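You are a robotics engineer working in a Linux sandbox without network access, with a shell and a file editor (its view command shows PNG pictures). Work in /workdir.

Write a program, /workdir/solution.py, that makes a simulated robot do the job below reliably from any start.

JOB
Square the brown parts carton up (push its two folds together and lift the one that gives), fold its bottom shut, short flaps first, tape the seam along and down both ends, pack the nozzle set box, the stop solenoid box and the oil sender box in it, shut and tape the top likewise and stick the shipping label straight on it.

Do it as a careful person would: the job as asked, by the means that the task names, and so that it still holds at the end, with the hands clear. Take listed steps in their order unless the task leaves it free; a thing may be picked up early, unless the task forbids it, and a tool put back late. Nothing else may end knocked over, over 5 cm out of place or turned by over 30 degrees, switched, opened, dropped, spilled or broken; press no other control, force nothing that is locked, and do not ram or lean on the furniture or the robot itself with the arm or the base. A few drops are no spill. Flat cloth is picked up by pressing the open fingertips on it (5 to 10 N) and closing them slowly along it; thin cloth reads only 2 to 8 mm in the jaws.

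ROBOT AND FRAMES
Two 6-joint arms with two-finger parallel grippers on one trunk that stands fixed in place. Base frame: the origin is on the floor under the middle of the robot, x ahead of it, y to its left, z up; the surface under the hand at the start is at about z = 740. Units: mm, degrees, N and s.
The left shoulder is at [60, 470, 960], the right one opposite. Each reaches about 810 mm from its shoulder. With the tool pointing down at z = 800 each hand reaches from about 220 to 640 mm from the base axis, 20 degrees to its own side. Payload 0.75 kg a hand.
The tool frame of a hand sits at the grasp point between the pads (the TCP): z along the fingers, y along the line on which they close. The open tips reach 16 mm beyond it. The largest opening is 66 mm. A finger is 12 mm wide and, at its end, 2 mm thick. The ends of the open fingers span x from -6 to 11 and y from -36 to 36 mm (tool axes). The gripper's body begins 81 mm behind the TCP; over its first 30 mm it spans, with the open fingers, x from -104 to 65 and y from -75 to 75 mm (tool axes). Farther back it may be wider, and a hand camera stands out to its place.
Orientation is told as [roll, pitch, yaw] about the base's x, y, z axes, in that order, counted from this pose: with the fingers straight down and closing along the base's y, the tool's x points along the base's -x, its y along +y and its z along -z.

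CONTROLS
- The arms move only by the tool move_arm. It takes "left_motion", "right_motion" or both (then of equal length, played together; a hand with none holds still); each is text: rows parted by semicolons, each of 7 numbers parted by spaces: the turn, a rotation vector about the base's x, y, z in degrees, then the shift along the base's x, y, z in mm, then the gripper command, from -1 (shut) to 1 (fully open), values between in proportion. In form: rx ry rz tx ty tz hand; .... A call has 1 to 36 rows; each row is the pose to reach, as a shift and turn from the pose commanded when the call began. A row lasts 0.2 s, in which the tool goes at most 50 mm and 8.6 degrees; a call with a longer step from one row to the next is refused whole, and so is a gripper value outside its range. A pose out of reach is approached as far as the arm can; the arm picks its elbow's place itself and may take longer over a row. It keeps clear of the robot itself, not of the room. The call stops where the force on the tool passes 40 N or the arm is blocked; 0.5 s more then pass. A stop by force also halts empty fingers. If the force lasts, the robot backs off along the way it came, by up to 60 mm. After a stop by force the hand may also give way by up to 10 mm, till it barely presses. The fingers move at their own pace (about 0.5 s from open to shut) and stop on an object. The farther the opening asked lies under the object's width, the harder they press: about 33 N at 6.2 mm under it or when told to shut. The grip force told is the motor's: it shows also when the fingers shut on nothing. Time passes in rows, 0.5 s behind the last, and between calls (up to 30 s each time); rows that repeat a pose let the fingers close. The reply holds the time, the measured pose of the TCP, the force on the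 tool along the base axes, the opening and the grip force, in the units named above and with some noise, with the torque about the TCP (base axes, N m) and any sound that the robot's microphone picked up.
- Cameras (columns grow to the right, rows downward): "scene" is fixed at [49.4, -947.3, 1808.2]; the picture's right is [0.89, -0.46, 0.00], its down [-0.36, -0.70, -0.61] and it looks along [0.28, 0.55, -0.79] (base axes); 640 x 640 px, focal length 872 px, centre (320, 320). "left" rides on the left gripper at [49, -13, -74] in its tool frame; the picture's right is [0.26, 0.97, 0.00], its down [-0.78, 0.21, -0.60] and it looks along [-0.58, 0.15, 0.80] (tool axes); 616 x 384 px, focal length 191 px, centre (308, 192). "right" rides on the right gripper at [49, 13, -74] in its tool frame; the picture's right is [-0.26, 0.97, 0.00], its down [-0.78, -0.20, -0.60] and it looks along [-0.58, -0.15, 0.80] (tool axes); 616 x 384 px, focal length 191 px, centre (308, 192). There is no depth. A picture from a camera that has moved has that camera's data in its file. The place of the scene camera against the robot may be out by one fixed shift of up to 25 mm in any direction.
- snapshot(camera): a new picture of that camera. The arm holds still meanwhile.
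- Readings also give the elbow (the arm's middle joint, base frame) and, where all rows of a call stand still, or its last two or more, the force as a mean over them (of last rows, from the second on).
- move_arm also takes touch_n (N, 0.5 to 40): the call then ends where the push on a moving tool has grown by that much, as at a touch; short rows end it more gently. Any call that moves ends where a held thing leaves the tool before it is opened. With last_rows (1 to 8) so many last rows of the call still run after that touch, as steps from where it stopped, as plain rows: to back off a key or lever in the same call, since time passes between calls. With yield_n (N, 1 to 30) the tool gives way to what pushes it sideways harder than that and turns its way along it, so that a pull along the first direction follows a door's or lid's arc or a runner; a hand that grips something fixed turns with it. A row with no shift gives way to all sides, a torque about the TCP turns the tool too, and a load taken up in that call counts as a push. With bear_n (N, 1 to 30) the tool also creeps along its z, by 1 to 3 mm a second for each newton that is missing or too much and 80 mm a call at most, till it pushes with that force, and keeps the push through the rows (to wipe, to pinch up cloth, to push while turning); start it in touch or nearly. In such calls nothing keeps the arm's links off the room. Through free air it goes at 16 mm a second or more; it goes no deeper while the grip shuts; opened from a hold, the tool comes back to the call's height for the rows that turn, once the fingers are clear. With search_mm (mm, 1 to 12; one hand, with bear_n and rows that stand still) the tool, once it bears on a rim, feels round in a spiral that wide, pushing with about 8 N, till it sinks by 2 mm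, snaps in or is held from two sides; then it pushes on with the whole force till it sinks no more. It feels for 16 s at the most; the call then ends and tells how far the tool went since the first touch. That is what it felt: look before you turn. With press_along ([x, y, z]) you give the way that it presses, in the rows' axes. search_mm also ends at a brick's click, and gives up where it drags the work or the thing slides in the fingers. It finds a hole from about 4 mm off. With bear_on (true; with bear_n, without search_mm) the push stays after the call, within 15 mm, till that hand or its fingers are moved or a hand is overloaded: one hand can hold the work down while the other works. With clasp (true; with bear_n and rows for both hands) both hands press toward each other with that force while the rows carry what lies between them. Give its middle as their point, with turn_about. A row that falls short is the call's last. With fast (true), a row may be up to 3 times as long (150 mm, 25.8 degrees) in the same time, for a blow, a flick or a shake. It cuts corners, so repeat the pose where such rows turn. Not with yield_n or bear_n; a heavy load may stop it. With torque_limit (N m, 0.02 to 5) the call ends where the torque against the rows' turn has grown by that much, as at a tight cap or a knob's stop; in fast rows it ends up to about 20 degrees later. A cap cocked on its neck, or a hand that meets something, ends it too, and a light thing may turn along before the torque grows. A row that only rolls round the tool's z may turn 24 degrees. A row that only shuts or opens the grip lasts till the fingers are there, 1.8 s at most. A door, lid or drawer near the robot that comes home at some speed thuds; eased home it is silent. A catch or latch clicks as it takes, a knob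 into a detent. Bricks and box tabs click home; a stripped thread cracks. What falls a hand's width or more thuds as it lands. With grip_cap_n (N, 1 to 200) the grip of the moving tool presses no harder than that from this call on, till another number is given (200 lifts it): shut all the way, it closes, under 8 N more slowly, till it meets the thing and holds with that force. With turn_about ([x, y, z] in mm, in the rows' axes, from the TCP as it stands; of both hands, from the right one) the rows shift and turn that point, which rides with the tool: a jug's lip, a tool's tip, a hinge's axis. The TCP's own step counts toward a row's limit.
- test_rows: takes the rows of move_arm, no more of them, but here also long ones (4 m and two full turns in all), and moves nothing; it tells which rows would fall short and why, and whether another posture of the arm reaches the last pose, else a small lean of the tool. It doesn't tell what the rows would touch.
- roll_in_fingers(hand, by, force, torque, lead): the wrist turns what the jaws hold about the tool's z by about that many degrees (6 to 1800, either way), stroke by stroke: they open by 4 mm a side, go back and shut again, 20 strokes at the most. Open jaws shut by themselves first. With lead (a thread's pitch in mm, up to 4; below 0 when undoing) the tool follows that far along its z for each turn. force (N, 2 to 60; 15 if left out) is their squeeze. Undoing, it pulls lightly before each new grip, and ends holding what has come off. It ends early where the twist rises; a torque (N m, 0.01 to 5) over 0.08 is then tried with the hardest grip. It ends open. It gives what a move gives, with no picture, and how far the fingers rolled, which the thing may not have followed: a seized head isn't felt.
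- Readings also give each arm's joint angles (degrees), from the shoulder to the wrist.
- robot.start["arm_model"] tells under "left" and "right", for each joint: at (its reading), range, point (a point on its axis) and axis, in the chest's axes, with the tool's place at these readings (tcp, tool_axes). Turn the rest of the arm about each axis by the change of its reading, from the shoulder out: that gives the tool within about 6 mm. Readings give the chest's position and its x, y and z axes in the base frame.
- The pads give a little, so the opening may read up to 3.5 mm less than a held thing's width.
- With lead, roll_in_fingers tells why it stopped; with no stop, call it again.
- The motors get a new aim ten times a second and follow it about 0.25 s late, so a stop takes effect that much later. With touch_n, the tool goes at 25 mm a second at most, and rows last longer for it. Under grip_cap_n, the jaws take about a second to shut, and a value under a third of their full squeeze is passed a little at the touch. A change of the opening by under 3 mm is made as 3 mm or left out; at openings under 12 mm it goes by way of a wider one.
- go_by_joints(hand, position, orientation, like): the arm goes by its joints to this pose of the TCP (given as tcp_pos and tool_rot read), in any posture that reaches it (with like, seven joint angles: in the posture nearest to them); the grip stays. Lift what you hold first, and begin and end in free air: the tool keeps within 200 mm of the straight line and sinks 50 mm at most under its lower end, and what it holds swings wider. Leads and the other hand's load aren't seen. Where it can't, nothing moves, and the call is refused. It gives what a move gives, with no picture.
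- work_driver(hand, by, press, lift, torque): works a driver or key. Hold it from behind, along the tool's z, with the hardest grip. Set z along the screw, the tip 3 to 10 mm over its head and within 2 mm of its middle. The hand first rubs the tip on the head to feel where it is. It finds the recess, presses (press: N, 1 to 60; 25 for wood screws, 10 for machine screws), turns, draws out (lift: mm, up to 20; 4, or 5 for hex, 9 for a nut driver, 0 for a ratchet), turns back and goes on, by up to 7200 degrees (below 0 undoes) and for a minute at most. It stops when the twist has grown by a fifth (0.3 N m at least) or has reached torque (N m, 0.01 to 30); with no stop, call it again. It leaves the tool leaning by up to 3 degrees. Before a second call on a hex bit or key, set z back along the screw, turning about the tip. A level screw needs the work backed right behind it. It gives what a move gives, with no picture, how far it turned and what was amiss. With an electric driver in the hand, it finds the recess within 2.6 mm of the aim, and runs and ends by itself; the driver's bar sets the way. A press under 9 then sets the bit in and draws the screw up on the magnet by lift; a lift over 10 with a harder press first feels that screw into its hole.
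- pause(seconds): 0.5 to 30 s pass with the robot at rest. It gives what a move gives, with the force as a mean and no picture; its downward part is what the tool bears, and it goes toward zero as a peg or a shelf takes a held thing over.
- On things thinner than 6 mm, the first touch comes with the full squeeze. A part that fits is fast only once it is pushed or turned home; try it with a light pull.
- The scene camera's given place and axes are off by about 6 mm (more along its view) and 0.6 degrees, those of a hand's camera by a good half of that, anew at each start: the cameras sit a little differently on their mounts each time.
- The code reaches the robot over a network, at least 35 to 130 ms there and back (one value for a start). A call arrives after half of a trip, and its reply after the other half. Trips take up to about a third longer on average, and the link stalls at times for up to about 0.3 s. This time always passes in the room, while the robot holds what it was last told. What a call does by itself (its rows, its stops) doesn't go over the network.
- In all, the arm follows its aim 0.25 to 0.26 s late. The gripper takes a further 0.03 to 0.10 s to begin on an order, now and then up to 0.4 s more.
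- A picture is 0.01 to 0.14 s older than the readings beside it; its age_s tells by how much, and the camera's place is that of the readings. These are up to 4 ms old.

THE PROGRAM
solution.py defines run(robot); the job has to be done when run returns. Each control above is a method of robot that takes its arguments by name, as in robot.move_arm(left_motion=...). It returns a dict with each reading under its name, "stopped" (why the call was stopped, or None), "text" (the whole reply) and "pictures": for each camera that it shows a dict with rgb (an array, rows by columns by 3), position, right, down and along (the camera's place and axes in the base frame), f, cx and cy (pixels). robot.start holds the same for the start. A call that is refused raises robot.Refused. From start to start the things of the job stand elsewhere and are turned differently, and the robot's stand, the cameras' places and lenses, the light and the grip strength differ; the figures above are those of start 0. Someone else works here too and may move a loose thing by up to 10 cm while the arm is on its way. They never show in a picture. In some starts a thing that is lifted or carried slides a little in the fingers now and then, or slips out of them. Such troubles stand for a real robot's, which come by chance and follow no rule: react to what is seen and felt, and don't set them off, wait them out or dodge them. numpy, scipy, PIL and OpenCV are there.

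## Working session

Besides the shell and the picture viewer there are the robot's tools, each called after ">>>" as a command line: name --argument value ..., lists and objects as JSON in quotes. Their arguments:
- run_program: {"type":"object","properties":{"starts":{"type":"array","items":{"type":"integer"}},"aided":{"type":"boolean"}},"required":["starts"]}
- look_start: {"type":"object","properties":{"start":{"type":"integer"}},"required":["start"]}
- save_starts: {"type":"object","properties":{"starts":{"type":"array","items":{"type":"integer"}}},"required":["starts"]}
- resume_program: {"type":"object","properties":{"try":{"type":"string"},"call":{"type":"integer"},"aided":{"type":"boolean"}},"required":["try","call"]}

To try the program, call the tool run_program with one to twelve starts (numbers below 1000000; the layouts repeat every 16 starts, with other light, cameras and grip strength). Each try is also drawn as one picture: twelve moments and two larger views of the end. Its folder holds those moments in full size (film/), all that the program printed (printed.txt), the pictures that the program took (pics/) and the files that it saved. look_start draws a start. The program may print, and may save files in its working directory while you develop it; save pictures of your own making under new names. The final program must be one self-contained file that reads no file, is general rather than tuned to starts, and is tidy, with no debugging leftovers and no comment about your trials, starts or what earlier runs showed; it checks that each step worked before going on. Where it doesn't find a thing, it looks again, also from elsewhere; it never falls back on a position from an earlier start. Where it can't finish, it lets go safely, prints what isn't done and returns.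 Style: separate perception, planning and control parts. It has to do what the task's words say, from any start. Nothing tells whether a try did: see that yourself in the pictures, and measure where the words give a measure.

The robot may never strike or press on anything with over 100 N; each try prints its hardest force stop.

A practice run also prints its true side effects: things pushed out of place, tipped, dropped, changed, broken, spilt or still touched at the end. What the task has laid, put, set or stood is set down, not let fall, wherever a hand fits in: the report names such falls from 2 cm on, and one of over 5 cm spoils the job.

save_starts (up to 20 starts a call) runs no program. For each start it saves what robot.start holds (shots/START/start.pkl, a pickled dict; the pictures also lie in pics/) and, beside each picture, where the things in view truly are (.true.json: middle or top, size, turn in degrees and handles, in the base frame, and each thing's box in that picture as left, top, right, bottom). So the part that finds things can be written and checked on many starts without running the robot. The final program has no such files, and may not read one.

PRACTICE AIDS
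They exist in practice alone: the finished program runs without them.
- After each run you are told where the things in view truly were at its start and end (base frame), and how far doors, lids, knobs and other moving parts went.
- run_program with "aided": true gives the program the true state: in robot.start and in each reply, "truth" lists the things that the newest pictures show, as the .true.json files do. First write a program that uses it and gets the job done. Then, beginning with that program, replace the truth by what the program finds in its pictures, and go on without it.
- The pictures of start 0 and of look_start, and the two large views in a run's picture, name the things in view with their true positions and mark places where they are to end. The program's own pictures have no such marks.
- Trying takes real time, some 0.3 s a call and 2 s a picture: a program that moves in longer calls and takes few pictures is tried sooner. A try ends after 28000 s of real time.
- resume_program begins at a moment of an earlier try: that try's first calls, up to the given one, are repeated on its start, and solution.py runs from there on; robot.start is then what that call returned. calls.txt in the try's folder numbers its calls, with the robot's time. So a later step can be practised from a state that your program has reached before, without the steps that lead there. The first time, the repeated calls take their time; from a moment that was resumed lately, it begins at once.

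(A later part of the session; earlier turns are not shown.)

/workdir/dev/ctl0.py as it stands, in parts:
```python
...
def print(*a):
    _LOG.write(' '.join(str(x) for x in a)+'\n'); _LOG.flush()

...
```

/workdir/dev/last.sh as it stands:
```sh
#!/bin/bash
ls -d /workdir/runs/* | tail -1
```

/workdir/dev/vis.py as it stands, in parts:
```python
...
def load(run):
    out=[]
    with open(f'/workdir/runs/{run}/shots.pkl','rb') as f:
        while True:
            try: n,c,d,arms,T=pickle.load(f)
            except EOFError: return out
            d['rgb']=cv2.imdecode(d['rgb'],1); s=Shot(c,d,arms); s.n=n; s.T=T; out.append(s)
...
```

```bash
cd /workdir; cat dev/e6.py dev/e7.py; cat dev/fake.py dev/stubs.py dev/mk.sh dev/log.sh dev/vis.py
```

```text
def clasp_hand(c,f,side,roll,gap,t=5):
    d=f.y*side
    z=-d*cos(t)-Z*sin(t)
    R=turn(z*-side,-roll)@np.column_stack([f.x,np.cross(z,f.x),z])
    return (c+d*gap-R[:,0]*3,R,0)
BOX={'nozzle set box':(105,40,32),'stop solenoid box':(85,50,45),'oil sender box':(60,40,40)}
def box_true(r,name,cams=('scene','left','right')):
    for c in cams:
        T=truth(r,c)
        if name in T: return Frame((*T[name]['centre'][:2],740),T[name]['yaw']),T[name]
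def down(xdir): return np.column_stack([xdir,np.cross(-Z,xdir),-Z])
def stage(r,name):
    b,_=box_true(r,name); h=BOX[name][2]
    if b.origin[0]<245:
        r.travel(left=(b.at(0,0,h+60),TOOL_DOWN,0)); r.move(left=(b.at(0,0,h-4),TOOL_DOWN),step=8); r.move(left=(b.at(0,0,h-4)+vec(25,-50,0),TOOL_DOWN),step=10); show(r,'drag','l')
        r.move(left=(b.at(0,0,h+60)+vec(25,-50,0),TOOL_DOWN),free=True); b,t=box_true(r,name); log(t['centre'],t['yaw'])
    opts=[]
    for s in (1,-1):
        R=down(b.x*s); q=inverse_kinematics('left',b.at(0,0,20),R)
        for s2 in (1,-1):
            R2=down(Y*s2); q2=inverse_kinematics('left',vec(315,25,760),R2); opts.append((max(abs(q[5]),abs(q2[5]))+abs(q[5]-q2[5])*.3,R,R2))
    _,R,R2=min(opts,key=lambda o:o[0])
    r.travel(left=(b.at(0,0,h+70),R,66)); r.settle(left=(b.at(0,0,h+15),R)); r.move(left=(b.at(0,0,h-20),R),step=12,free=True)
    r.move(left=(None,None,0),dwell=3); show(r,'grip','l')
    r.move(left=(b.at(0,0,h+70),R),step=20,dwell=3,free=True); show(r,'lift','l')
    r.travel(left=(vec(315,25,740+h+60),R2,0)); r.move(left=(vec(315,25,740+h-10),R2),free=True); r.move(left=(vec(315,25,740+h-22),R2),step=5); show(r,'set','l')
    r.move(left=(None,None,66),dwell=2); r.move(left=(vec(315,25,740+h+70),R2),free=True); r.travel(left=(vec(280,300,950),R2,66))
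def pack(r,name,w,e,off):
    b,t=box_true(r,name); h=BOX[name][2]; d=b.x if b.x[1]>0 else -b.x; log(t['centre'],t['yaw'])
    R=down(d); p=b.origin-d*off
    r.travel(right=(p+Z*190,turn(X,15)@R,66)); r.move(right=(p+Z*(h+15),R),free=True); r.settle(right=(p+Z*(h+12),R)); r.move(right=(p+Z*(h-15),R),step=10,free=True)
    r.move(right=(None,None,0),dwell=3); show(r,'grip','r')
    R2=down(w.y); fl=747.5+h-15
    r.move(right=[(p+Z*120,turn(X,8)@R),(p+Z*235-Y*30,turn(X,20)@R),(vec(*w.at(e,-12)[:2],975),R2)],step=30,free=True); log(truth(r,'right').get(name,{}).get('centre'))
    r.settle(right=(vec(*w.at(e,-12)[:2],930),R2)); r.move(right=(vec(*w.at(e,-12)[:2],fl+25),R2),step=15); show(r,'in','r')
    r.move(right=(vec(*w.at(e,-12)[:2],fl-3),R2),step=5); show(r,'set','r')
    r.move(right=(None,None,min(66,BOX[name][1]+14)),dwell=2); state(r,'right',('carton',name))
    return R2
def shove(r,w,R,name,e0,sg):
    P=lambda e,z:(vec(*w.at(e,-8)[:2],z),R)
    top=747.5+BOX[name][2]
    r.move(right=P(e0,top+14),step=12); r.move(right=(*P(-sg*14,top+14),0),step=10,dwell=2); r.move(right=P(-sg*14,top-14),step=8); show(r,'beside','r')
    r.move(right=P(sg*10,top-14),step=6); r.move(right=(*P(sg*10,top-14),33),dwell=1); r.move(right=(*P(sg*10,top-14),66),dwell=2); show(r,'pushed','r')
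    r.move(right=[(*P(0,top-10),50),P(0,950)],step=20,free=True)
"""Kinematic dry run of solution.py with perception stubbed: catches crashes and poses out of range."""
import sys,os,json,tempfile,numpy as np
os.chdir(tempfile.mkdtemp())
src=open('/workdir/solution.py').read(); G={'__name__':'solx'}; exec(compile(src,'solution.py','exec'),G); globals().update({k:v for k,v in G.items() if not k.startswith('__')})
LAY=json.load(open('/workdir/dev/lay.json'))
def lay(k):
    L=LAY[str(k)]; return {CARTON:vec(*L['carton']),GUN:vec(*L['blue tape gun']),LABEL:vec(*L['shipping label'])+(0,0,90),**{n:vec(*L[n]) for n in BOXES}}
class Fake:
    class Refused(Exception): pass
    def __init__(s):
        s.c={'left':(vec(354,17,1027),TOOL_DOWN),'right':(vec(435,-392,988),TOOL_DOWN)}; s.w={'left':66,'right':66}; s.t=0; s.q={h:inverse_kinematics(h,s.c[h][0]+16*s.c[h][1][:,2],s.c[h][1]) for h in HANDS}; s.start=s.rep()
    def rep(s):
        r={'stopped':None,'text':'','t':round(s.t),'pictures':{}}
        for h in HANDS:
            q=s.q[h]+joint_give(s.q[h])[0]; p,R=forward_kinematics(h,q)
            r.update({h+'_tcp_pos':p-16*R[:,2],h+'_tool_rot':Rotation.from_matrix(R@TOOL_DOWN).as_euler('xyz',degrees=True),h+'_ft_force':[0,0,0],h+'_gripper_width':s.w[h],h+'_joint angles':[*q[:2],0,*q[2:]]})
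        return r
    def move_arm(s,left_motion=None,right_motion=None,**o):
        for h,m in (('left',left_motion),('right',right_motion)):
            if not m: continue
            rows=np.array([[float(x) for x in r.split()] for r in m.split(';')]); p0,R0=s.c[h]; assert len(rows)<=36
            for r in rows:
                s.c[h]=p0+r[3:6],from_rotvec(r[:3])@R0; s.q[h]=nearest_joints(h,s.c[h][0]+16*s.c[h][1][:,2],s.c[h][1],s.q[h])
            s.w[h]=(rows[-1,6]+1)*33
        s.t+=0.2*len(rows)+.5; return s.rep()
    def pause(s,seconds): return s.rep()
exec(open('/workdir/dev/stubs.py').read())
for k in [int(a) for a in sys.argv[1:]] or range(16):
    LAYOUT=k; G['_LOG']=open('log.txt','w'); G['_N'][0]=0; drive(Fake())
    L=open('log.txt').read().split('\n'); bad=[l.strip() for l in L if not l.startswith(('==','#','tube','carton')) and l.strip()]
    print(k,[l for l in L if l.startswith('==')][-1],*bad,sep=' | ' if len(bad)<7 else '\n')
def _survey(s): s.poses=lay(LAYOUT)
Worker.survey=_survey
Worker.still_there=lambda s,*a:True
Worker.dbg=lambda s,*a,**k:None
Worker.pictures=lambda s,*c:[]
Job.holds_box=lambda s,*a:True
_loc=Worker.locate
Worker.locate=lambda s,n:s.hop(**side_views(vec(*s.poses[n][:2],TABLE)))
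G['find_tube']=lambda p,g:g
G['find_standing_carton']=lambda p,t,g:g
G['true_carton']=lambda s:''
#!/bin/bash
# build an experiment: stdin is appended to the libs
cd /workdir; cat src/geo.py src/things.py src/see.py src/plan.py src/ctl.py $(ls src/job.py 2>/dev/null) src/dev.py "$@" - > solution.py; python3 -m py_compile solution.py
#!/bin/bash
D=${1:-$(/workdir/dev/last.sh)}; awk '/^     /{sub(/^ +/," ");printf "%s",$0;next}{printf "\n%s",$0}END{print ""}' $D/log.txt
import pickle,json,glob,sys,time,os
for _n in ('geo','things','see','plan'): exec(compile(open('/workdir/src/%s.py'%_n).read(),_n+'.py','exec'))
np.set_printoptions(precision=1,suppress=True,linewidth=170)
def load(run):
    out=[]
    with open(f'/workdir/runs/{run}/shots.pkl','rb') as f:
        while True:
            try: n,c,d,arms,T=pickle.load(f)
            except EOFError: return out
            d['rgb']=cv2.imdecode(d['rgb'],1); s=Shot(c,d,arms); s.n=n; s.T=T; out.append(s)
def alltruth(S):
    T={}
    for s in S: T.update(s.T)
    return T
def draw(P,parts,err=None,scale=1,hid=True,im=None,col=None):
    if im is None:
        im=cv2.resize(P.rgb[:,:,::-1].clip(0,255).astype(np.uint8),None,fx=scale,fy=scale,interpolation=cv2.INTER_CUBIC)
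        if hid:
            cs,_=cv2.findContours(P.hidden,cv2.RETR_LIST,cv2.CHAIN_APPROX_SIMPLE); cv2.drawContours(im,[(c*scale).astype(np.int32) for c in cs],-1,(255,0,255),1)
    if parts:
        a,b,bl,pts,nr,cols=outline_samples(P,parts,err,3)
        for c in set(cols):
            k=cols==c; off,seen=edge_offsets(P,c,pts[k],nr[k],3)
            for p,o,s in zip(pts[k],off,seen):
                if np.abs(p).max()<3000: cv2.circle(im,tuple(pixel((p+.5)*scale-.5).tolist()),10,col or ((0,255,0) if abs(o)<2.5 else (0,0,255) if s else (255,128,0)),-1,cv2.LINE_AA,4)
    return im
def tile(ims,cols,out='/tmp/m.png',scale=1):
    h=max(i.shape[0] for i in ims); w=max(i.shape[1] for i in ims)
    ims=[np.pad(i,((0,h-i.shape[0]),(0,w-i.shape[1]),(0,0))) for i in ims]
    while len(ims)%cols: ims.append(ims[0]*0)
    im=np.vstack([np.hstack(ims[i:i+cols]) for i in range(0,len(ims),cols)])
    cv2.imwrite(out,cv2.resize(im,None,fx=scale,fy=scale,interpolation=cv2.INTER_AREA))
pv=lambda t:vec(*t['centre'][:2],t['yaw'])
```

```bash
cd /workdir; for r in 051 052 053 067 070; do echo "#### $r"; awk '/^def run/{p=1} p' runs/${r}_start2/solution.py; done
```

```text
#### 051
def run(robot):
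    r=Rig(robot); w=Frame((358,-57,915),-12); r.right.opening=0
    r.left.command=(r.left.command[0]-[0,0,12],r.left.command[1])
    r.move(left=holder(w,-30,-16),step=6)
    g=Gun(r)
    G=lambda x,z,l:g.pose(w,x,z,l,0,-5)
    def go(*pts,st=5,look=True,**k):
        r.move(right=[G(*p) for p in pts],step=st,swing=4,**k); show(r,pts[-1],'r')
        if look: T=truth(r); log('     ',roller_true(T,w),T.get('carton',{}).get('centre'))
    go((132,-36,10),st=30,free=True,look=0)
    go((112,-42,10),(85,-42,10),look=0)
    go((85,-15,10),(100,5,10),(100,22,5),look=0)
    go((85,22,0),(85,-3,0),look=0)
    go((25,-3,0))
    r.move(left=[holder(w,-35,15),holder(w,-70,70)],step=15,free=True)
    r.move(left=[side_hold(w,-20,150,70,50),side_hold(w,30,100,50,55)],free=True)
    r.move(left=side_hold(w,30,45,30,55),free=True)
    press(r,'left',side_hold(w,30,45,0,55),-Z,10); state(r)
    l,d=g.straight(w,25,25); log(l,d); S=lambda l,d:g.pose(w,25,25,l,d,-5)
    r.move(right=[S(0,0),S(l+15,d)],step=20,swing=5,free=True)
    r.move(right=[S(l+4,d),S(l-4,d),S(l-12,d)],step=45,swing=8.1,free=True)
    r.move(right=[S(l-12,0)],step=20,swing=4,free=True); log(fm(r.right.joints))
    go((32,22,-50),free=True)
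    go((32,-8,-50),(15,-8,-50),look=0)
    go((15,-14,-50),(-5,-14,-50),look=0)
    go((-5,-20,-50),(-30,-20,-50))
    go((-85,-20,-50))
    go((-125,-10,-50),(-130,-20,-75))
    go((-104,-20,-75))
    go((-98,-20,-75))
    go((-98,-52,-75))
#### 052
def run(robot):
    r=Rig(robot); w=Frame((358,-57,915),-12); r.right.opening=0; r.left.opening=40
    g=Gun0()
    G=lambda x,z,l:g.pose(w,x,z,l,0,-5)
    def go(*pts,st=5,look=True,**k):
        r.move(right=[G(*p) for p in pts],step=st,swing=3,**k); show(r,pts[-1],'r')
        if look: T=truth(r); log('     ',roller_true(T,w),T.get('carton',{}).get('centre'))
    go((-104,-50,-55))
    go((-104,-50,-42))
    go((-106,-50,-32))
    go((-108,-50,-22))
    go((-108,-60,-22))
    go((-150,-60,-22))
    go((-170,0,-22),st=15)
#### 053
def run(robot):
    r=Rig(robot); w=Frame((358,-57,915),-12); r.right.opening=0; r.left.opening=40
    g=Gun0()
    r.move(left=(r.left.p+[0,30,60],None),right=g.pose(w,-160,70,-30),step=20,free=True)
    r.travel(left=(vec(380,300,1050),TOOL_DOWN,60))
    l,d=g.straight(w,-20,80); log(l,d); S=lambda l,d:g.pose(w,-20,80,l,d)
    r.move(right=[S(l-12,d)],step=30,swing=5,free=True)
    r.move(right=[S(l-4,d),S(l+4,d),S(l+15,d)],step=45,swing=8.1,free=True); log(fm(r.right.joints))
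    r.move(right=[S(0,0)],free=True); log(fm(r.right.joints))
    G=turn(Z,29); R=G@g.G.T; p=vec(398,-516,769)+G@ROLLER-R@g.roller
    r.travel(right=(p+[0,0,150],R,0)); log(gun_in_tool(r,'right'))
    r.move(right=(p+[0,0,25],R),free=True); log(truth(r,'right')['blue tape gun'])
    r.move(right=(p+[0,0,-5],R),step=5); show(r,'down','r'); log(truth(r,'right')['blue tape gun'])
    r.move(right=(None,None,50),dwell=3); r.move(right=(p+[0,0,10],R),step=10); r.move(right=(p+[0,0,150],R),free=True); log(truth(r,'right')['blue tape gun'])
    f=true_frame(r,0); log(f.origin,f.yaw)
    def C(z,t,ro,gap): return dict(left=clasp_pose(f.at(0,0,z),f,1,t,ro,gap,0),right=clasp_pose(f.at(0,0,z),f,-1,t,ro,gap,60))
    r.travel(**C(1000,45,0,110)); r.move(**C(855,45,0,100),free=True); r.settle(**C(855,45,0,90)); state(r)
    r.move(**C(855,45,0,66),step=4); show(r,'clasp'); state(r)
    r.move(**C(925,45,0,66),step=15); show(r,'lift'); state(r)
    for a in (30,60,90,120,150,180):
        pts=[C(925,45*cos(b),-b,66) for b in np.linspace(a-30,a,7)[1:]]
        r.move(left=[p['left'] for p in pts],right=[p['right'] for p in pts]); show(r,a); 
        if a%90==0: state(r)
    r.move(**C(815,-45,-180,66),step=15); r.move(**C(798,-45,-180,66),step=4); show(r,'down'); state(r)
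    r.move(**C(800,-45,-180,95),step=8); r.move(**C(1000,-45,-180,120),free=True); state(r)
#### 067
def run(robot):
    r=Rig(robot); r.right.opening=60; r.left.opening=60
    r.travel(right=(vec(400,-350,1050),TOOL_DOWN,60))
    f=true_frame(r,740); log(f.origin,f.yaw)
    def C(x,z,ro,g): return dict(left=clasp_hand(f.at(x,0,z),f,1,ro,g),right=clasp_hand(f.at(x,0,z),f,-1,ro,g))
    def path(pts,**k):
        P=[C(*p) for p in pts]; r.move(left=[p['left'] for p in P],right=[p['right'] for p in P],**k); T=truth(r)
        b=T['carton back wall']; ax=vec(*b['axis'])
        log(pts[-1],fm(r.left.lag()),fm(r.right.lag()),fm(r.left.force),fm(r.right.force),"front",fm(vec(*T['carton']['centre'])-r.left.p),'back',fm(vec(*b['centre'])-r.right.p),'rot %.0f side %.0f'%(math.degrees(math.atan2(ax@f.x,ax[2])),math.degrees(math.asin(ax@f.y))))
        return T
    r.travel(**C(-35,260,270,105)); r.move(**C(-35,140,270,92),free=True); r.settle(**C(-35,140,270,88))
    path([(-35,140,270,70)],step=4)
    path([(-35,165,270,70)],step=10)
    path([(-35+50*k/12,165+55*sin(k*15)-5*k/12,270-7.5*k,70) for k in range(1,13)],swing=8)
    path([(15,134,180,70)],step=4)
    path([(15,136,180,92)],step=8,free=True)
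    T=path([(15,300,180,120)],free=True)
    r.travel(left=(vec(330,250,1000),TOOL_DOWN,60),right=(vec(300,-300,1080),TOOL_DOWN,40))
    T=truth(r); a=vec(*T['carton']['centre']); b=vec(*T['carton back wall']['centre']); c=(a+b)/2; ax=vec(*T['carton back wall']['axis'])
    g=Frame((c[0],c[1],740),wrap(heading(ax),180)); log(g.origin,g.yaw)
    R0=tool_axes(g.x,-Z); Rp=lambda d:turn(g.y,d)@R0
    m=-117
    r.travel(right=(g.at(m-40,0,260),Rp(30),46)); r.move(right=(g.at(m-25,0,205),Rp(10)),free=True); show(r,'pre','r'); log(r.right.joints)
    r.move(right=[(g.at(m+20,0,205),Rp(5)),(g.at(m+60,0,205),R0)],step=15,free=True); r.settle(right=(g.at(m+82,0,205),R0)); show(r,'in','r'); state(r)
    r.move(right=(None,None,0),dwell=4); show(r,'grip','r'); state(r)
    k=Frame((350,-190,740),-8)
    R2=turn(Z,k.yaw-g.yaw)@Rp(90)
    r.move(right=[(g.at(m+82,0,250),R0),(g.at(m+110,0,300),Rp(35))],step=20,swing=5); state(r)
    r.move(right=[(g.at(m+170,0,270),Rp(75)),(k.at(102,0,140),R2)],step=20,swing=5,free=True); state(r)
    r.move(right=(k.at(102,0,87),R2),step=5,dwell=1); show(r,'down','r'); state(r)
    r.move(right=(None,None,30),dwell=2); r.move(right=(k.at(102,0,230),R2),free=True); state(r)
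    w=true_frame(r,847); log(w.origin,w.yaw)
    r.travel(right=pusher(w,-w.y,72,10,130,22,50),left=pusher(w,w.y,72,10,130,22,50))
    both(r,w,-w.y,72,[(16,85)],22,50,free=True); both(r,w,-w.y,72,[(16,50)],22,50,step=10); show(r); state(r)
    for pts in ([(-10,48),(-35,35)],[(-48,10)],[(-48,-5)],[(-45,-15)]):
        both(r,w,-w.y,72,pts,22,50,step=8); show(r,pts[-1]); state(r)
    both(r,w,-w.y,72,[(-35,40),(-30,110)],22,50,step=15,free=True); state(r)
#### 070
def run(robot):
    r=Rig(robot); r.right.opening=30; r.left.opening=60
    w=true_frame(r,847); log(w.origin,w.yaw)
    R=tool_axes(-Z,w.y)
    def bend(a,rr=30,op=0): return (w.at(0,-72-rr*sin(a),rr*cos(a)),turn(w.x,a)@R,op)
    RL=clasp_hand(w.origin,w,1,270,0,5)[1]
    r.travel(right=bend(0,120,46),left=(w.at(0,110,140),RL,50)); r.settle(right=bend(0,85)[:2],left=(w.at(0,52,100),RL))
    r.move(right=bend(0,30,46),left=(w.at(0,52,79),RL),step=15,free=True); r.move(right=bend(0),dwell=3); show(r,'pinch')
    r.move(right=[bend(a) for a in range(5,76,5)]); show(r,'bent'); state(r)
    r.move(right=[bend(a) for a in (65,55,45)]); r.move(right=bend(45,30,46),dwell=2); r.move(right=[bend(45,100,46),bend(20,160,46)],left=[(w.at(0,52,100),RL),(w.at(0,150,160),RL)],step=20,free=True); state(r)
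    w=true_frame(r,847); log(w.origin,w.yaw)
    for name,e,off,sg in (('nozzle set box',-12,12,-1),('oil sender box',12,5,1),('stop solenoid box',0,10,0)):
        stage(r,name); w=true_frame(r,847); R2=pack(r,name,w,e,off)
        if sg: shove(r,w,R2,name,e,sg)
        else: r.move(right=(vec(*w.at(0,-8)[:2],950),R2),step=20,free=True)
        T={**truth(r,'right'),**state(r)}; w=true_frame(r,847,T); log(w.origin,w.yaw,[(n[:3],fm(w.local(vec(*T[n]['centre']))),round(T[n]['yaw']-w.yaw)) for n in BOX if n in T])
        assert w.local(vec(*T[name]['centre']))[1]<50
```

```bash
cd /workdir; python3 - <<'EOF'
import json
L=json.load(open('dev/lay.json'))
for k in range(16):
    d=L[str(k)]; print(k,' | '.join('%s %s'%(n.split()[0][:4] if n!='blue tape gun' else 'gun',','.join('%.0f'%x for x in v)) for n,v in d.items()))
EOF
dev/log.sh runs/075_start2 | tail -15; dev/log.sh runs/074_start0 | tail -15; dev/log.sh runs/074_start2 | tail -12
```

```text
0 cart 366,-256,-79 | nozz 282,13,-82 | stop 376,9,-95 | oil 370,155,-25 | ship 541,13,-116 | gun 451,-584,-2
1 cart 470,-94,-68 | nozz 361,281,-170 | stop 346,110,-40 | oil 544,86,-159 | ship 517,198,-91 | labe 550,197,-91 | gun 494,-511,-10
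2 cart 390,-63,-94 | nozz 224,260,66 | stop 317,104,-113 | oil 335,281,-20 | ship 449,228,-58 | labe 477,245,-58 | gun 398,-516,29
3 nozz 332,293,116 | stop 436,280,-118 | oil 577,84,177 | ship 570,246,-113 | gun 439,-383,-1 | cart 437,-37,-67 | labe 601,233,-113
4 nozz 404,92,170 | stop 458,175,10 | oil 361,333,-40 | ship 583,225,-80 | gun 498,-456,-12 | cart 409,-169,12 | labe 615,231,-80
5 cart 382,-45,-88 | nozz 345,104,-179 | stop 615,76,-102 | oil 303,340,41 | ship 485,244,-80 | labe 517,250,-80 | gun 450,-396,-1
6 cart 398,-123,-105 | nozz 276,141,88 | stop 433,67,175 | oil 361,153,-84 | ship 472,214,-125 | labe 500,195,-125 | gun 447,-496,-9
7 cart 354,-90,-110 | nozz 349,327,-24 | stop 309,153,-165 | oil 450,103,-131 | ship 478,259,-107 | labe 510,249,-107 | gun 451,-397,9
8 cart 405,-137,-68 | nozz 410,57,6 | stop 544,20,-85 | oil 438,201,-141 | ship 554,155,-80 | gun 458,-514,10 | labe 586,161,-80 | leaf 787,-248,-91
9 cart 313,-139,-71 | nozz 322,168,-15 | stop 381,261,-81 | oil 416,75,-97 | ship 530,179,-70 | gun 473,-486,-13 | labe 561,190,-70
10 cart 415,-198,-91 | nozz 314,136,-58 | stop 366,9,155 | oil 564,-2,101 | ship 488,113,-56 | labe 516,132,-56 | gun 429,-536,-2
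11 cart 395,-170,-96 | nozz 367,68,111 | stop 570,-69,-95 | oil 401,187,-180 | ship 493,115,-82 | labe 526,120,-82 | gun 409,-612,0
12 cart 381,-182,-68 | nozz 333,160,102 | stop 358,10,-140 | oil 544,-42,93 | ship 458,111,-100 | labe 491,105,-100 | gun 448,-523,31
13 cart 337,-33,-20 | nozz 323,403,137 | stop 543,161,-83 | oil 401,122,15 | ship 382,253,-98 | labe 414,249,-98 | gun 431,-341,-10
14 cart 485,-197,-71 | nozz 360,-23,-163 | stop 532,26,-20 | oil 333,110,-141 | ship 432,165,-108 | labe 463,155,-108 | gun 469,-552,17
15 cart 409,-259,-85 | nozz 376,8,160 | stop 298,-121,-98 | oil 360,147,133 | ship 523,23,-91 | labe 556,22,-91 | gun 392,-684,6
#58 60 |l p425,75,744 e18,20,5 F4,16,1 w0 |r p395,-202,872 e19,-7,24 F-4,-17,18 w31 CARTON(405,-32,743)y-97t1 lw=56
#60 88 |l p422,67,748 e16,12,8 F4,8,-1 w0 |r p399,-136,895 e16,5,35 F-2,-5,25 w29 CARTON(406,-43,742)y-100t0 lw=88
#63 136 |l p420,111,973 e1,0,3 F1,-1,-3 w0 |r p401,-50,849 e8,3,23 F-7,-10,18 w32 CARTON(391,-65,742)y-98t0 lw=135
#65 released |l p421,112,974 e1,1,4 F1,-1,-2 w0 |r p389,-118,926 e-0,-0,-0 F4,4,-2 w32 CARTON(384,-79,761)y-96t11 lw=98
tube None
== ck3 @79 t=92.0 stand it bottom up
Traceback (most recent call last):
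  File "solution.py", line 1563, in drive
    try: steps[i][1]() ~~~~~~~~~~~^^
  File "solution.py", line 1442, in stand_upturned
    tube = on_bench(self.tube)
  File "solution.py", line 857, in on_bench
    return Frame((*pose[:2], z), pose[2]) ~~~~^^^^
TypeError: 'NoneType' object is not subscriptable

== ck2 @65 t=90.5 square the carton
#73 pushed |l p398,-53,745 e4,3,4 F2,-2,-2 w0 |r p402,-400,843 e-0,-0,-0 F-2,1,-3 w0 CARTON(392,-161,742)y-89t0 lw=29
#78 left off |l p394,-6,961 e-0,-0,-0 F-0,0,-3 w0 |r p400,-250,876 e3,4,11 F2,-2,18 w32 CARTON(394,-162,742)y-89t0 lw=92
#80 100 |l p394,-6,963 e0,1,2 F0,-0,-3 w0 |r p400,-227,875 e3,3,11 F-2,-2,5 w31 CARTON(394,-161,742)y-89t0 lw=102
#82 115 |l p395,-6,963 e1,1,3 F1,-1,-3 w0 |r p399,-197,863 e2,4,7 F-4,-2,8 w31 CARTON(393,-165,742)y-90t0 btf=-3 ltf=10 lw=119
  STOP#84 stopped in row 3 (right hand): the held thing left the tool; the comma []
#84 130 |l p395,-5,964 e1,1,4 F-0,1,-0 w0 |r p396,-183,845 e-0,-0,-0 F-1,-2,3 w30 CARTON(391,-179,746)y-91t2 btf=-7 ltf=12 lw=135
#86 145 |l p395,-5,964 e1,1,4 F-0,0,-0 w0 |r p404,-174,842 e8,4,26 F-13,-13,21 w29 CARTON(397,-174,742)y-90t0 btf=-16 ltf=24 lw=135
  STOP#88 stopped in row 4 (right hand): the force on the tool passed its limit  []
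#88 160 |l p395,-5,964 e1,1,4 F-0,0,0 w0 |r p406,-172,843 e-0,-0,-0 F2,-0,5 w29 CARTON(398,-173,742)y-90t0 btf=-18 ltf=25 lw=135
  STOP#90 stopped in row 6 (right hand): the force on the tool passed its limit  []
#90 172 |l p395,-5,964 e1,1,4 F-0,-0,-1 w0 |r p409,-170,844 e-0,-0,-0 F1,-0,4 w29 CARTON(399,-173,742)y-90t0 btf=-18 ltf=26 lw=135
#92 released |l p395,-5,965 e1,1,4 F-1,1,-0 w0 |r p400,-218,934 e-0,-0,-0 F0,0,-4 w29 CARTON(388,-158,742)y-93t0 btf=-6 ltf=11 lw=90
tube [ 390.8 -156.5  -93.5   91.3]
== ck3 @98 t=137.3 END
  STOP#68 stopped in row 6 (right hand): the force on the tool passed its limit  []
#72 pushed |l p406,40,753 e5,-4,12 F4,-4,-4 w0 |r p369,-297,845 e-0,-0,-0 F5,2,-3 w0 CARTON(389,-42,742)y-96t0 lw=2
#77 left off |l p412,92,971 e-0,-0,-0 F-0,-0,-3 w0 |r p380,-153,863 e-1,-0,-1 F0,1,2 w30 CARTON(389,-42,742)y-96t0 lw=2
#79 100 |l p413,92,973 e1,0,1 F0,-0,-3 w0 |r p384,-129,862 e1,-0,-0 F-4,-4,1 w30 CARTON(389,-42,742)y-96t0 lw=2
#81 115 |l p413,92,973 e1,0,2 F0,-1,-2 w0 |r p385,-100,854 e-1,-0,0 F-5,-4,0 w30 CARTON(389,-42,742)y-96t0 lw=2
#83 130 |l p413,92,974 e1,0,3 F1,-0,-2 w0 |r p389,-74,837 e1,-1,-1 F-4,-5,0 w30 CARTON(389,-42,742)y-96t0 lw=2
#85 145 |l p413,92,975 e1,0,3 F1,-1,-2 w0 |r p388,-79,815 e-0,-2,1 F-4,-4,1 w30 CARTON(389,-42,742)y-96t0 lw=2
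#87 160 |l p413,92,975 e1,0,4 F1,-1,-2 w0 |r p389,-79,786 e0,0,-0 F-4,-6,1 w30 CARTON(389,-42,742)y-96t0 lw=2
#89 172 |l p414,92,976 e2,0,4 F2,-1,-1 w0 |r p389,-80,760 e1,-0,-1 F-4,-5,1 w30 CARTON(389,-42,742)y-96t0 lw=2
#91 released |l p413,91,977 e1,-0,6 F1,-0,-1 w0 |r p385,-118,924 e-0,-0,-0 F4,4,-1 w30 CARTON(389,-42,742)y-96t0 lw=2
tube [393.3 -36.5 -94.6   0.7]
== ck3 @101 t=120.3 END
```

```bash
cd /workdir; dev/log.sh runs/075_start2 | head -24 | cut -c1-220; echo; dev/log.sh runs/075_start13 | cut -c1-220 | head -30; cat dev/sq0.py; ls runs/075_start2 runs/075_start2/film
```

```text
== ck0 @0 t=0.0 find the things
#20 survey -> None car 394,-58,-94 err 4,5,0 | tap 402,-509,30 err 4,7,1 | lab 450,235,33 err 1,7,1 | noz 225,266,66 err 1,6,-0 | oil 336,288,160 err 1,7,0 | sto 319,111,68 err 2,7,1
== ck1 @20 t=12.9 make room
#24 still_there stop solenoid box left -> True 319,109,67 err 2,5,0
#27 take_box stop solenoid box Hold(hand='left', flip=0, pitch=0, roll=0, offset=0) -> True w50
#34 still_there stop solenoid box left -> True 309,181,89 err 1,5,-1
#39 still_there carton right -> True 393,-59,-94 err 3,4,0
#48 locate carton -> None 394,-48,-97 err 3,5,1
== ck2 @48 t=55.9 square the carton
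#52 touch 2 -1 |l p410,68,743 e2,-2,10 F-9,14,15 w0 |r p366,-286,750 e2,-2,7 F-16,-12,28 w31 CARTON(391,-53,742)y-98t0 lw=2
  STOP#54 stopped in row 4 (right hand): the force on the tool passed its limit  []
#54 pushed |l p410,67,743 e-0,-0,-0 F-1,1,7 w0 |r p366,-286,750 e-0,-0,-0 F-2,-2,5 w32 CARTON(391,-53,742)y-98t0 lw=2
#56 lifted |l p416,73,743 e6,6,-0 F2,6,6 w0 |r p374,-256,807 e5,-6,1 F2,-10,-2 w33 CARTON(395,-32,755)y-97t8 lw=2
#58 60 |l p425,75,744 e18,20,5 F4,16,1 w0 |r p395,-202,872 e19,-7,24 F-4,-17,18 w31 CARTON(405,-32,743)y-97t1 lw=56
#60 88 |l p422,67,748 e16,12,8 F4,8,-1 w0 |r p399,-136,895 e16,5,35 F-2,-5,25 w29 CARTON(406,-43,742)y-100t0 lw=88
#63 136 |l p420,111,973 e1,0,3 F1,-1,-3 w0 |r p401,-50,849 e8,3,23 F-7,-10,18 w32 CARTON(391,-65,742)y-98t0 lw=135
#65 released |l p421,112,974 e1,1,4 F1,-1,-2 w0 |r p389,-118,926 e-0,-0,-0 F4,4,-2 w32 CARTON(384,-79,761)y-96t11 lw=98
tube None
== ck3 @79 t=92.0 stand it bottom up
Traceback (most recent call last):
  File "solution.py", line 1563, in drive
    try: steps[i][1]() ~~~~~~~~~~~^^
  File "solution.py", line 1442, in stand_upturned


== ck0 @0 t=0.0 find the things
#20 survey -> None car 337,-25,-20 err 0,8,0 | tap 434,-331,351 err 3,10,1 | lab 380,262,-7 err -2,9,1 | noz 318,411,138 err -5,8,1 | oil 400,132,16 err -1,10,1 | sto 540,172,98 err -3,11,1
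== ck1 @20 t=13.0 make room
#24 still_there oil sender box left -> True 399,132,16 err -2,10,1
#28 take_box oil sender box Hold(hand='left', flip=0, pitch=0, roll=0, offset=0) -> True w39
#35 still_there oil sender box left -> True 280,180,-0 err -2,8,1
#40 still_there carton right -> True 338,-26,-20 err 1,7,-0
#49 locate carton -> None 297,-33,-43 err 0,8,0
#53 still_there carton right -> True 297,-33,-43 err 0,8,0
#62 locate carton -> None 289,-38,-52 err -0,7,0
#66 still_there carton right -> True 289,-37,-53 err 0,8,-1
#75 locate carton -> None 292,-37,-54 err -0,7,1
#79 still_there carton right -> True 292,-36,-54 err 0,8,1
#88 locate carton -> None 295,-36,-56 err 0,7,1
#92 still_there carton right -> True 295,-35,-56 err 0,8,1
#101 locate carton -> None 301,-32,-58 err 0,7,1
UNFINISHED the flat carton doesn't slide to its place
def sc(d): return math.sin(math.radians(d)),math.cos(math.radians(d))
class Sq:
    def __init__(s,o,yaw):
        s.o=vec(o[0],o[1],740); s.u=turn(Z,yaw)@X; s.v=np.cross(Z,s.u)
    def P(s,uu,vv,z): return s.o+uu*s.u+vv*s.v+z*Z
    def L(s,uu,z,t=22):
        si,k=sc(t); R=tool_axes(s.u*si-Z*k,s.v); return (s.P(uu-6*k,0,z+6*si)-16*R[:,2],R,-1)
    def R(s,uu,z,t=35):
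        si,k=sc(t); R=tool_axes(-s.u*si-Z*k,-s.v); return (s.P(uu+6*k,0,z+6*si)-16*R[:,2],R,-1)
    def arc(s,ang,c,zr,t=35):
        si,k=sc(ang); d=unit([200+140*k,140*si])
        return s.R(100+140*k-c*d[0],zr+140*si-c*d[1]+3,t)
def open_up(a,q):
    a.go(left=q.L(-115,60),right=q.R(255,60))
    a.go(left=q.L(-115,20),right=q.R(255,20),step=20);a.go(left=q.L(-115,-2),right=q.R(255,-2),step=5,hold=2)
    zl=a.pose('left')[0][2]-q.L(0,0)[0][2]; zr=a.pose('right')[0][2]-q.R(0,0)[0][2]; print(round(zl,1),round(zr,1))
    a.go(left=q.L(-100,zl-3),right=q.R(240,zr-4),step=5)
    a.go(left=q.L(-94,zl-4),right=q.R(226,zr-4),step=5)
    prev=2
    for ang,c in [(15,20),(30,14),(50,10)]:
        a.go(right=[q.arc(x,c,zr) for x in np.linspace(prev,ang,4)[1:]],step=8); prev=ang
    return zl,zr
def tip(p,R,g=-1): return (p-16*R[:,2],R,g)
def notch(q,ang,zr,c=0,w=30,du=0):
    si,k=sc(ang); b=90-ang/2; t=min(b,55); st,kt=sc(t)
    R=tool_axes(-q.u*st-Z*kt,-q.u*kt+Z*st)
    if R[0,0]>0: R=R@turn(Z,180)
    depth=min(w/2/math.tan(math.radians(ang/2)),25); sb,kb=sc(b)
    return tip(q.P(101+(142-c)*k-depth*sb+du,0,zr+3+(142-c)*si-depth*kb),R,w/33-1)
class St:
    def __init__(s,c,yaw,h): s.o=vec(c[0],c[1],h); s.e=turn(Z,yaw)@X; s.n=np.cross(Z,s.e)
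    def P(s,x,y,z): return s.o+x*s.e+y*s.n+z*Z
    def hold(s,t,r=48,g=-1,dz=0):
        si,k=sc(t); return (s.P(0,72+r*si,r*k+dz),turn(s.e,-t)@tool_axes(-Z,s.n),g)
def shorts(a,q):
    RR=tool_axes(-Z,q.e)
    if RR[1,0]<0: RR=RR@turn(Z,180)
    F=lambda sg,s_,h:tip(q.P(sg*(102-s_),-5,h),RR)
    p,R,_=q.hold(12,100)
    a.go(left=[(q.P(0,110,130),R,.4),(q.P(0,75,95),R,.4)],right=(q.P(-130,-60,160),RR,-1))
    a.go(left=(q.P(0,75,48),R,.4),step=10); a.go(left=(None,None,-1),hold=3); a.show('pinch'); a.state()
    a.go(left=[q.hold(t,dz=-6) for t in (15,25,35)],step=6); a.show('bent'); a.state()
    for sg in (-1,1):
        a.go(right=[F(sg,-25,110),F(sg,-25,42)])
        a.go(right=[F(sg,25,40),F(sg,40,15),F(sg,35,-15)],step=10); a.show(); a.state()
        a.go(right=F(sg,34,-45),step=5); a.show(); a.state()
        a.go(right=[F(sg,34,-20),F(sg,34,120)],step=20); a.state()
def pusher(q,d,half,s_,h,t,g):
    si,k=sc(t); z=-d*si-Z*k; x=-d*k+Z*si
    R=np.column_stack([x,np.cross(z,x),z])
    return tip(q.o+d*(half-s_)+Z*h,R,g)
def both(a,q,d,half,pts,t,g,**kw):
    return a.go(right=[pusher(q,d,half,s_,h,t,g) for s_,h in pts],left=[pusher(q,-d,half,s_,h,t,g) for s_,h in pts],**kw)
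runs/075_start2:
calls.txt
ck0.pkl
ck1.pkl
ck2.pkl
ck3.pkl
film
film.png
log.txt
pics
printed.txt
shots.pkl
solution.py

runs/075_start2/film:
00_0s.png
01_9s.png
02_28s.png
03_39s.png
04_45s.png
05_56s.png
06_63s.png
07_69s.png
08_74s.png
09_80s.png
10_89s.png
11_92s.png
```

```bash
cd /workdir; cat /tmp/p1.py; python3 /tmp/p1.py
```

```text
exec(open('/workdir/dev/vis.py').read())
LAY=json.load(open('/workdir/dev/lay.json'))
def lay(k):
    L=LAY[str(k)]; return {CARTON:vec(*L['carton']),GUN:vec(*L['blue tape gun']),LABEL:vec(*L['shipping label'])+(0,0,90),**{n:vec(*L[n]) for n in BOXES}}
if __name__=='__main__':
  print(len(HAND_POINTS),len(FINGER_POINTS))
  for k in range(16):
    P=lay(k); t=time.time(); v=squaring_place(P); sp=squaring_space(P[CARTON],v)
    print(k,P[CARTON],v,[round(strain(*p)) for p in squaring_poses(on_bench(v))],[round(o.distance(sp)) for o in room_of(P,GUN,LABEL,*BOXES)],round(time.time()-t,1))
528 37
0 [ 366. -256.  -79.] [ 400. -160.  -66.] [0, 0, 0, 0, 0, 0, 0, 0] [20, 31, 89, 23, 86, 20, 24, 11, 85, -9] 3.9
1 [470. -94. -68.] [ 385. -100.  -90.] [0, 0, 0, 0, 0, 0, 0, 0] [20, 57, 23, 42, 114, 42, 68, 155, 22, 13] 0.1
2 [390. -63. -94.] [385. -64. -98.] [0, 0, 0, 0, 0, 0, 0, 0] [20, 160, 86, 25, 84, 26, 29, 108, 115, -14] 2.3
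3 [437. -37. -67.] [385.   8. -98.] [0, 0, 0, 0, 0, 0, 0, 0] [20, 86, 24, 32, 83, 18, 39, 52, 20, 31] 1.3
4 [ 409. -169.   12.] [400. -40. -90.] [0, 0, 0, 0, 0, 0, 0, 0] [20, 39, 25, 45, 116, 51, 36, -16, 134, 16] 1.7
5 [382. -45. -88.] [385. -76. -90.] [0, 0, 0, 0, 0, 0, 0, 0] [20, 179, 6, 15, 33, 60, 70, 17, 185, 77] 3.7
6 [ 398. -123. -105.] [ 400. -100.  -98.] [0, 0, 0, 0, 0, 0, 0, 0] [20, 145, 20, 32, 88, 31, 76, 27, 34, 0] 1.7
7 [ 354.  -90. -110.] [370. -16. -90.] [0, 0, 0, 0, 0, 0, 0, 0] [-2, 189, 24, 26, 69, 19, 47, 104, -17, -5] 4.1
8 [ 405. -137.  -68.] [ 385. -124.  -90.] [0, 0, 0, 0, 0, 0, 0, 0] [20, 105, 30, 19, 72, 41, 42, 17, 90, 15] 0.3
9 [ 313. -139.  -71.] [415. -76. -98.] [0, 0, 0, 0, 0, 0, 0, 0] [18, 130, 22, 35, 105, 17, 21, 48, -8, 93] 3.3
10 [ 415. -198.  -91.] [ 385. -148.  -98.] [6, 0, 0, 0, 0, 0, 0, 0] [20, 156, 21, 32, 77, 20, 18, 58, 24, -9] 3.6
11 [ 395. -170.  -96.] [ 385. -160.  -90.] [3, 0, 0, 0, 0, 0, 0, 0] [20, 168, 78, 20, 104, 21, 40, 25, 123, 22] 0.5
12 [ 381. -182.  -68.] [ 370. -160.  -90.] [0, 0, 0, 0, 0, 0, 0, 0] [15, 127, 22, 16, 40, 17, 36, 70, 33, -8] 3.6
13 [337. -33. -20.] [ 385.  -40. -114.] [0, 0, 0, 0, 0, 0, 1, 0] [-4, 92, 8, 22, 107, 17, 36, 173, -9, 32] 4.3
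14 [ 485. -197.  -71.] [ 385. -160.  -90.] [3, 0, 0, 0, 0, 0, 0, 0] [20, 53, 38, 27, 71, 43, 79, -12, 52, 16] 2.1
15 [ 409. -259.  -85.] [ 385. -172.  -66.] [0, 0, 0, 0, 0, 0, 0, 0] [18, 46, 198, 114, 156, 33, 28, -7, 87, -23] 4.1
```

View /workdir/runs/075_start13/film/10_89s.png

```text
The path /workdir/runs/075_start13/film/10_89s.png does not exist. Please provide a valid path.
```

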